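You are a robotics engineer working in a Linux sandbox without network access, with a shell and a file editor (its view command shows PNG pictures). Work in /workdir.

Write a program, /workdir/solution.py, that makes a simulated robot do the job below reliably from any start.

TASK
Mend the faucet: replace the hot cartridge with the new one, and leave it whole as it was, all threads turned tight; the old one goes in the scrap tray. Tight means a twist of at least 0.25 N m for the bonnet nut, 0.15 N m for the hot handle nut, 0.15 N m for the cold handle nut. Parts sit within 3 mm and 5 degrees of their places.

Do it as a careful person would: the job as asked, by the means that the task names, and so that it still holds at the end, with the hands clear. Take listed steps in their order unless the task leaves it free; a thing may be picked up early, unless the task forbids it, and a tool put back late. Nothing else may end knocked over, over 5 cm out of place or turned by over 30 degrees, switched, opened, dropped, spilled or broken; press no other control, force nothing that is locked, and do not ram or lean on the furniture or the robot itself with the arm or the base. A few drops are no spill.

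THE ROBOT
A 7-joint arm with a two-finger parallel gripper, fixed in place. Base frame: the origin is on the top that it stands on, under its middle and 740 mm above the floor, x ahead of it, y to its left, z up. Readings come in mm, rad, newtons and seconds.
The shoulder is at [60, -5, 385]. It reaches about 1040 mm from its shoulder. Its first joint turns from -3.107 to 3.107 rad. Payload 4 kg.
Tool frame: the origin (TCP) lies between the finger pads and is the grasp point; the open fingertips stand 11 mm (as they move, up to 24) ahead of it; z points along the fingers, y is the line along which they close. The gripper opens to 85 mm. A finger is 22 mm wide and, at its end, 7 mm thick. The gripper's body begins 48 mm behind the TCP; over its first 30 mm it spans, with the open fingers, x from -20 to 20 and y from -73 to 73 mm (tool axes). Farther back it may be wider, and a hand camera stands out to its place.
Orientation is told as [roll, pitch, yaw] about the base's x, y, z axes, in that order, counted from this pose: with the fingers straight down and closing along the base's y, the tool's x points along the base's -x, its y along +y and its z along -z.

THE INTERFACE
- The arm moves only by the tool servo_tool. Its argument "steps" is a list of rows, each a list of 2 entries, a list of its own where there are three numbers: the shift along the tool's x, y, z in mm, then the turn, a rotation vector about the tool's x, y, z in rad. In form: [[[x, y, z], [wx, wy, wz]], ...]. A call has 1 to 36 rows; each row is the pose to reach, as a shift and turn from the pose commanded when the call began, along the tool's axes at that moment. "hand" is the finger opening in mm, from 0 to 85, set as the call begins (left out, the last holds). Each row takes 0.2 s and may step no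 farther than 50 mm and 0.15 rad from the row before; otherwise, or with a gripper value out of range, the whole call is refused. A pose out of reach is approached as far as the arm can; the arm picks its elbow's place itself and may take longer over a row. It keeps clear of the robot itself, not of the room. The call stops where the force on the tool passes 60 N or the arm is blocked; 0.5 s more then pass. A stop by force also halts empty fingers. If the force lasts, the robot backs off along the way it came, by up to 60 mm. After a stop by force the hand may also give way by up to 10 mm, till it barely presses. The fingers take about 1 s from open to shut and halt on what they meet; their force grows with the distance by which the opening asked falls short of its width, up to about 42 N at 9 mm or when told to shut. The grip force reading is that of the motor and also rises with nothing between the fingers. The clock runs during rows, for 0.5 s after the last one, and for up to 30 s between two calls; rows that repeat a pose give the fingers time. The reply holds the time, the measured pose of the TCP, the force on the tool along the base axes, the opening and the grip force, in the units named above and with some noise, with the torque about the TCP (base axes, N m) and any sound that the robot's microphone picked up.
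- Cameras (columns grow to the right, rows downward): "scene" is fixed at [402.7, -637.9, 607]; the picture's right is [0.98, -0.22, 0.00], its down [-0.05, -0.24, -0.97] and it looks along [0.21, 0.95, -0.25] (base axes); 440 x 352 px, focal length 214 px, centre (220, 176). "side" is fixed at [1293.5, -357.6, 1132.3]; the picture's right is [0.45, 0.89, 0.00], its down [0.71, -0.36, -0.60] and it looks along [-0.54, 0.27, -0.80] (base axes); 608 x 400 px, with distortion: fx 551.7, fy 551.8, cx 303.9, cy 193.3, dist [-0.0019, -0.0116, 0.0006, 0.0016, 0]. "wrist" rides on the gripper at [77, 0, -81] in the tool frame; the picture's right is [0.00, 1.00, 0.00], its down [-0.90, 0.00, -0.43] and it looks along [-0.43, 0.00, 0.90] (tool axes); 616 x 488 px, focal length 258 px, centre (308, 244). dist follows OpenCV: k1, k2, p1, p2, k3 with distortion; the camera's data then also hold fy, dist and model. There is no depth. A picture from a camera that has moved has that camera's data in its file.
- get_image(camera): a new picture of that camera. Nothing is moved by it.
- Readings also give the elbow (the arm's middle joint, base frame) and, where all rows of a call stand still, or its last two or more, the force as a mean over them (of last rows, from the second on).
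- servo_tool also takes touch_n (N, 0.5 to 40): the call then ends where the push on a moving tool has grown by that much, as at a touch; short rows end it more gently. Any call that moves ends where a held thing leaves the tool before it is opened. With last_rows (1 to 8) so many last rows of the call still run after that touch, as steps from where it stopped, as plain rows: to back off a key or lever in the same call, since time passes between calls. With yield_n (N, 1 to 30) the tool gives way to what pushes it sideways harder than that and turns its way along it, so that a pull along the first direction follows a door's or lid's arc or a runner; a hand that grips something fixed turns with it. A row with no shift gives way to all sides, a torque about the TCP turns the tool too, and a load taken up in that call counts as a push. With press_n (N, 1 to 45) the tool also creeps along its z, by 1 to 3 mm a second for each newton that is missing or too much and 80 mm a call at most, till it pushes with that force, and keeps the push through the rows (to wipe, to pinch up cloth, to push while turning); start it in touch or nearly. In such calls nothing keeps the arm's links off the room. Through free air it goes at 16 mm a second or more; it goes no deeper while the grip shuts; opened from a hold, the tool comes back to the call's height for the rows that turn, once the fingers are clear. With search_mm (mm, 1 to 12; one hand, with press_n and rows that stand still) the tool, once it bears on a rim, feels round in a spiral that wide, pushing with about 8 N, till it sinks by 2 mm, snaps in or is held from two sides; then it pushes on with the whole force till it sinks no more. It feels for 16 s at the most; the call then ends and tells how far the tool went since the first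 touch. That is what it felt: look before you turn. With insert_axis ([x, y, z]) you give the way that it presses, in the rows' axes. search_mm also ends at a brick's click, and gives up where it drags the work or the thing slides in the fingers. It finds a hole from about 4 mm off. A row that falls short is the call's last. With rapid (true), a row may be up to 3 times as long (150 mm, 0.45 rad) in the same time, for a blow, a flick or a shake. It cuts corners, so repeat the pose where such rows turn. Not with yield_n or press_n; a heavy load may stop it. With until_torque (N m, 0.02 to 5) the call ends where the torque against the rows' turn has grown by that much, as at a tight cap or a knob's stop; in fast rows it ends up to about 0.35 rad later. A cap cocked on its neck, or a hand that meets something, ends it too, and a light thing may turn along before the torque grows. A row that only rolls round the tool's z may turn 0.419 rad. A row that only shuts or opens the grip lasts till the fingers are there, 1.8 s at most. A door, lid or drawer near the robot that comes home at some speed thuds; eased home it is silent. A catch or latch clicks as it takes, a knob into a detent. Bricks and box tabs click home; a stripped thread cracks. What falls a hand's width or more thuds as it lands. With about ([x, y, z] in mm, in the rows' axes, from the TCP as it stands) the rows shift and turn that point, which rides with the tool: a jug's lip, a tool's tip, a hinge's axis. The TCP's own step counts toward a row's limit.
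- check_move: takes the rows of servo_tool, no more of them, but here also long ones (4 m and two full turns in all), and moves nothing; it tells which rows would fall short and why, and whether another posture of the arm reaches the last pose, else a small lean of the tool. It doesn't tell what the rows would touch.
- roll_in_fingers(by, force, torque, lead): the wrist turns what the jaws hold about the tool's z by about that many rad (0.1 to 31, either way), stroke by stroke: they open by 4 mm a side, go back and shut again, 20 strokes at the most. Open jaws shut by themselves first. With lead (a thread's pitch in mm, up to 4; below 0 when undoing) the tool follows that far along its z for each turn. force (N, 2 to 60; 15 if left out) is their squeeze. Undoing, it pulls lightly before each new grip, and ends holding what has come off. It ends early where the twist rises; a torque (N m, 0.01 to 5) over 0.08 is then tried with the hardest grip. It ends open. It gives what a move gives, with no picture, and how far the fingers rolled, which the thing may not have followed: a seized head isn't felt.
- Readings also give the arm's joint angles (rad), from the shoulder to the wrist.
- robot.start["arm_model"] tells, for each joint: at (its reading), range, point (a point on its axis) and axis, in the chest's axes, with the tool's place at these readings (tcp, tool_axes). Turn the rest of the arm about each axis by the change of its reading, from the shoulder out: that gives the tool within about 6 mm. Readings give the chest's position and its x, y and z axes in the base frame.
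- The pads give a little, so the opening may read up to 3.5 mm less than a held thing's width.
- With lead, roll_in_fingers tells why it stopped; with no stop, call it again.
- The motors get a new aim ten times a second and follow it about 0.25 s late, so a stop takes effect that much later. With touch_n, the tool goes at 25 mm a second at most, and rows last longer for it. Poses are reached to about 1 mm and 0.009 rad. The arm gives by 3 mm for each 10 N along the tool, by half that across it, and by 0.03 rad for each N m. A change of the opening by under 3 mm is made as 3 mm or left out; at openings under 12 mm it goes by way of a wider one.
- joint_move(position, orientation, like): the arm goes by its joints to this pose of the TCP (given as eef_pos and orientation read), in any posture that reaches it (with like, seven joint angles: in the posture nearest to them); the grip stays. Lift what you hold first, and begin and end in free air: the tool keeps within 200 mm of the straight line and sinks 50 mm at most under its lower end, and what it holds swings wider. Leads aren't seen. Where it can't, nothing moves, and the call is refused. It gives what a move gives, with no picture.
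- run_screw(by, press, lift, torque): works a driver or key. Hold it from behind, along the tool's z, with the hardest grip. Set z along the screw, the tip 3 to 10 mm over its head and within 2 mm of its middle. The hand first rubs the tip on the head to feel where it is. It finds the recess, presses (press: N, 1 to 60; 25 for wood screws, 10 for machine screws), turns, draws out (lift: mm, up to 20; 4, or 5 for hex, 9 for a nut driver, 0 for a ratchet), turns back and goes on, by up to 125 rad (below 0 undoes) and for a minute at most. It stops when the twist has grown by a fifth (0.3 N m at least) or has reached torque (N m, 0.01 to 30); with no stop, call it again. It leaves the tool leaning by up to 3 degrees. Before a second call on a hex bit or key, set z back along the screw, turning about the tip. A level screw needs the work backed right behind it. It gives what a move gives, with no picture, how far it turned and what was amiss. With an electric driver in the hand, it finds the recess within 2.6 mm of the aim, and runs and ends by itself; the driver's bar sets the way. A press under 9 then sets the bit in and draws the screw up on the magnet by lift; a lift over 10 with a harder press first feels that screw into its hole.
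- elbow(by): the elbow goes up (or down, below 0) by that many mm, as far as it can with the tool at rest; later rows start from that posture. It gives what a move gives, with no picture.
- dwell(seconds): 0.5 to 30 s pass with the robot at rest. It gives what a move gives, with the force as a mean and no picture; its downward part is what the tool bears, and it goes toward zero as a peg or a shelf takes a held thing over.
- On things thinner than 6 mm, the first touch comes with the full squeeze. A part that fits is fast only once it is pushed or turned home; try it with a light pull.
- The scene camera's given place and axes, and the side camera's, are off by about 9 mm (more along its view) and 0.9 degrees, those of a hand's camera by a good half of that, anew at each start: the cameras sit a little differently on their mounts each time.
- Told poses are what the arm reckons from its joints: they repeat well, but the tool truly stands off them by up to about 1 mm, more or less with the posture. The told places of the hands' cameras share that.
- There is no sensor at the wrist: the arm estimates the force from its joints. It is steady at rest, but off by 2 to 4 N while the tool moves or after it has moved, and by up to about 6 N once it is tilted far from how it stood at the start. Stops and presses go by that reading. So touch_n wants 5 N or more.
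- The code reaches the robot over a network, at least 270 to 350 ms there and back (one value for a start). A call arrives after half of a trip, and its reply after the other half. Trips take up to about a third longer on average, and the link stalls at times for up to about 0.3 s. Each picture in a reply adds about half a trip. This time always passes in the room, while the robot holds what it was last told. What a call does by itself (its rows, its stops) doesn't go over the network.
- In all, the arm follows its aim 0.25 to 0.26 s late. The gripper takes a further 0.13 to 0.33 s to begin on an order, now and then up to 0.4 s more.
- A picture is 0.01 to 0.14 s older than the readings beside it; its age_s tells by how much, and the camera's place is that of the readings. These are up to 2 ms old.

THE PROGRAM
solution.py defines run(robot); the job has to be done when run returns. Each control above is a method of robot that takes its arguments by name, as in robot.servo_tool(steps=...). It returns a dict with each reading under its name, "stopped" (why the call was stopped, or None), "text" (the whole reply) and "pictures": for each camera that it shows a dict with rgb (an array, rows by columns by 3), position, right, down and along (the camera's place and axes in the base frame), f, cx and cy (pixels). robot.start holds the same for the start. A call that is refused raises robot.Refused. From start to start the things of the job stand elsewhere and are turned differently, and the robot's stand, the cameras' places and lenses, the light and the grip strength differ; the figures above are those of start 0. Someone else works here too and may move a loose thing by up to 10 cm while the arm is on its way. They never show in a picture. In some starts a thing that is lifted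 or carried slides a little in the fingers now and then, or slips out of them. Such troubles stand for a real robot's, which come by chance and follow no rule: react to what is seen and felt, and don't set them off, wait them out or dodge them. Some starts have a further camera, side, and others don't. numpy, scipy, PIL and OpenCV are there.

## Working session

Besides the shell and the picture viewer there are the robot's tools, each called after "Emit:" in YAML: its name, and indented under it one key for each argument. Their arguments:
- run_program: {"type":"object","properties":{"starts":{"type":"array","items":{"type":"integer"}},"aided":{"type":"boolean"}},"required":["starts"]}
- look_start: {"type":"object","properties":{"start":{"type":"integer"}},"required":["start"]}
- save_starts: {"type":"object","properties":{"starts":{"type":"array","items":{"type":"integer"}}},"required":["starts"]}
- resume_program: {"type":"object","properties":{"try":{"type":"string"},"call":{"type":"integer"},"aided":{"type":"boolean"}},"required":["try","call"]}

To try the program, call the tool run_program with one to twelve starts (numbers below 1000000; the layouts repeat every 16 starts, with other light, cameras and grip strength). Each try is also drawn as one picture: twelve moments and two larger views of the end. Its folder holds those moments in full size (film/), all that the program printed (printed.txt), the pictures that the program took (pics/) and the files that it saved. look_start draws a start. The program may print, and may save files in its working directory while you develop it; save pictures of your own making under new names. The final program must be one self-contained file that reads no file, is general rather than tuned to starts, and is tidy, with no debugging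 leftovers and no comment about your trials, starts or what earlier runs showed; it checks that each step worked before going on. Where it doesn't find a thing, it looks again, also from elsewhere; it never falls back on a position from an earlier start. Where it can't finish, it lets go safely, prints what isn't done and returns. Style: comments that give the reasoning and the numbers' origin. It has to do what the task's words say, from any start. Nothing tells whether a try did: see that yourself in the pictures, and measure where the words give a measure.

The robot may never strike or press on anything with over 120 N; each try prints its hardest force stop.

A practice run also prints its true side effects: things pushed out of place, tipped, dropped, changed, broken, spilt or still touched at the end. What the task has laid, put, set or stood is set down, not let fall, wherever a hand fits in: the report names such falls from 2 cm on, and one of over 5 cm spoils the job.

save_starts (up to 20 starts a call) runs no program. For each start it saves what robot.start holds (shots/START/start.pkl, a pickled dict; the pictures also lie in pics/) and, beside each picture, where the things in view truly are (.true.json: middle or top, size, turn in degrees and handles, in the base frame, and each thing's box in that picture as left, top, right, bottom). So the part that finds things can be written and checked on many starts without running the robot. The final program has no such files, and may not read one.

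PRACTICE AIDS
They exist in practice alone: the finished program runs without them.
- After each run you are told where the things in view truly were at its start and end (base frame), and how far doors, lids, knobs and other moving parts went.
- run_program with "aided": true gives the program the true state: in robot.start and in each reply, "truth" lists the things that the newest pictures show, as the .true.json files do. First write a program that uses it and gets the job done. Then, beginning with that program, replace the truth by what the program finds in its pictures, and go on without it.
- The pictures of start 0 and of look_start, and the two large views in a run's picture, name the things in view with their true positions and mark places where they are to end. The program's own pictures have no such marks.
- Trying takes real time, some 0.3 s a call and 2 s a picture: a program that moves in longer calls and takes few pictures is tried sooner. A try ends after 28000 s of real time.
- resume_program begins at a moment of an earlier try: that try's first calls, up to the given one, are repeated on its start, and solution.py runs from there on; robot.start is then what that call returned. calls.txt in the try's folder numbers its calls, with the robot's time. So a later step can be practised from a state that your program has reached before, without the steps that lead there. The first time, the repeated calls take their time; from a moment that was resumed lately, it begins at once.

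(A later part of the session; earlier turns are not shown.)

View /workdir/runs/082_start7011/film.png

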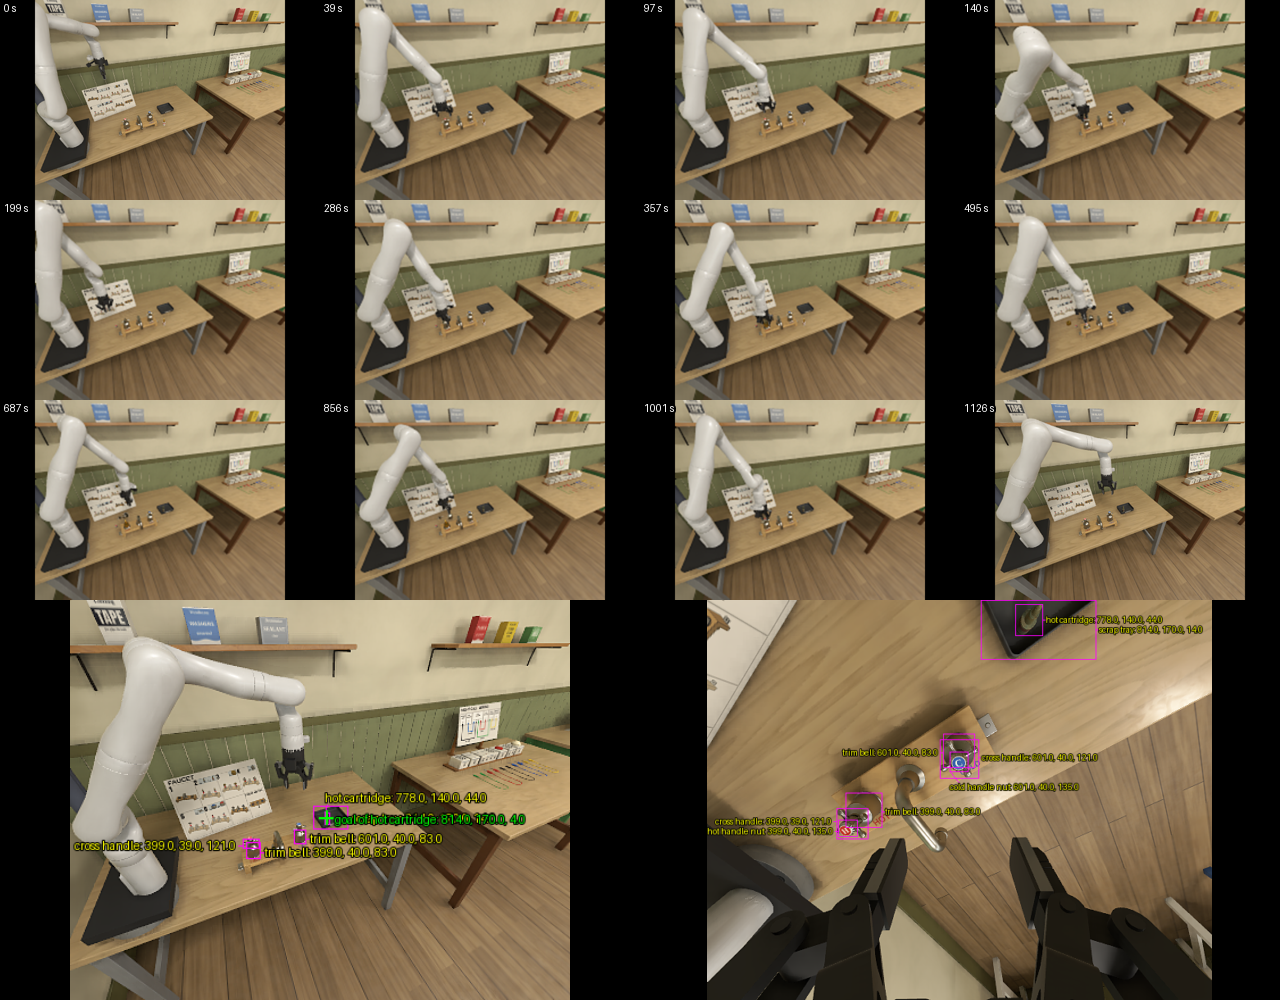

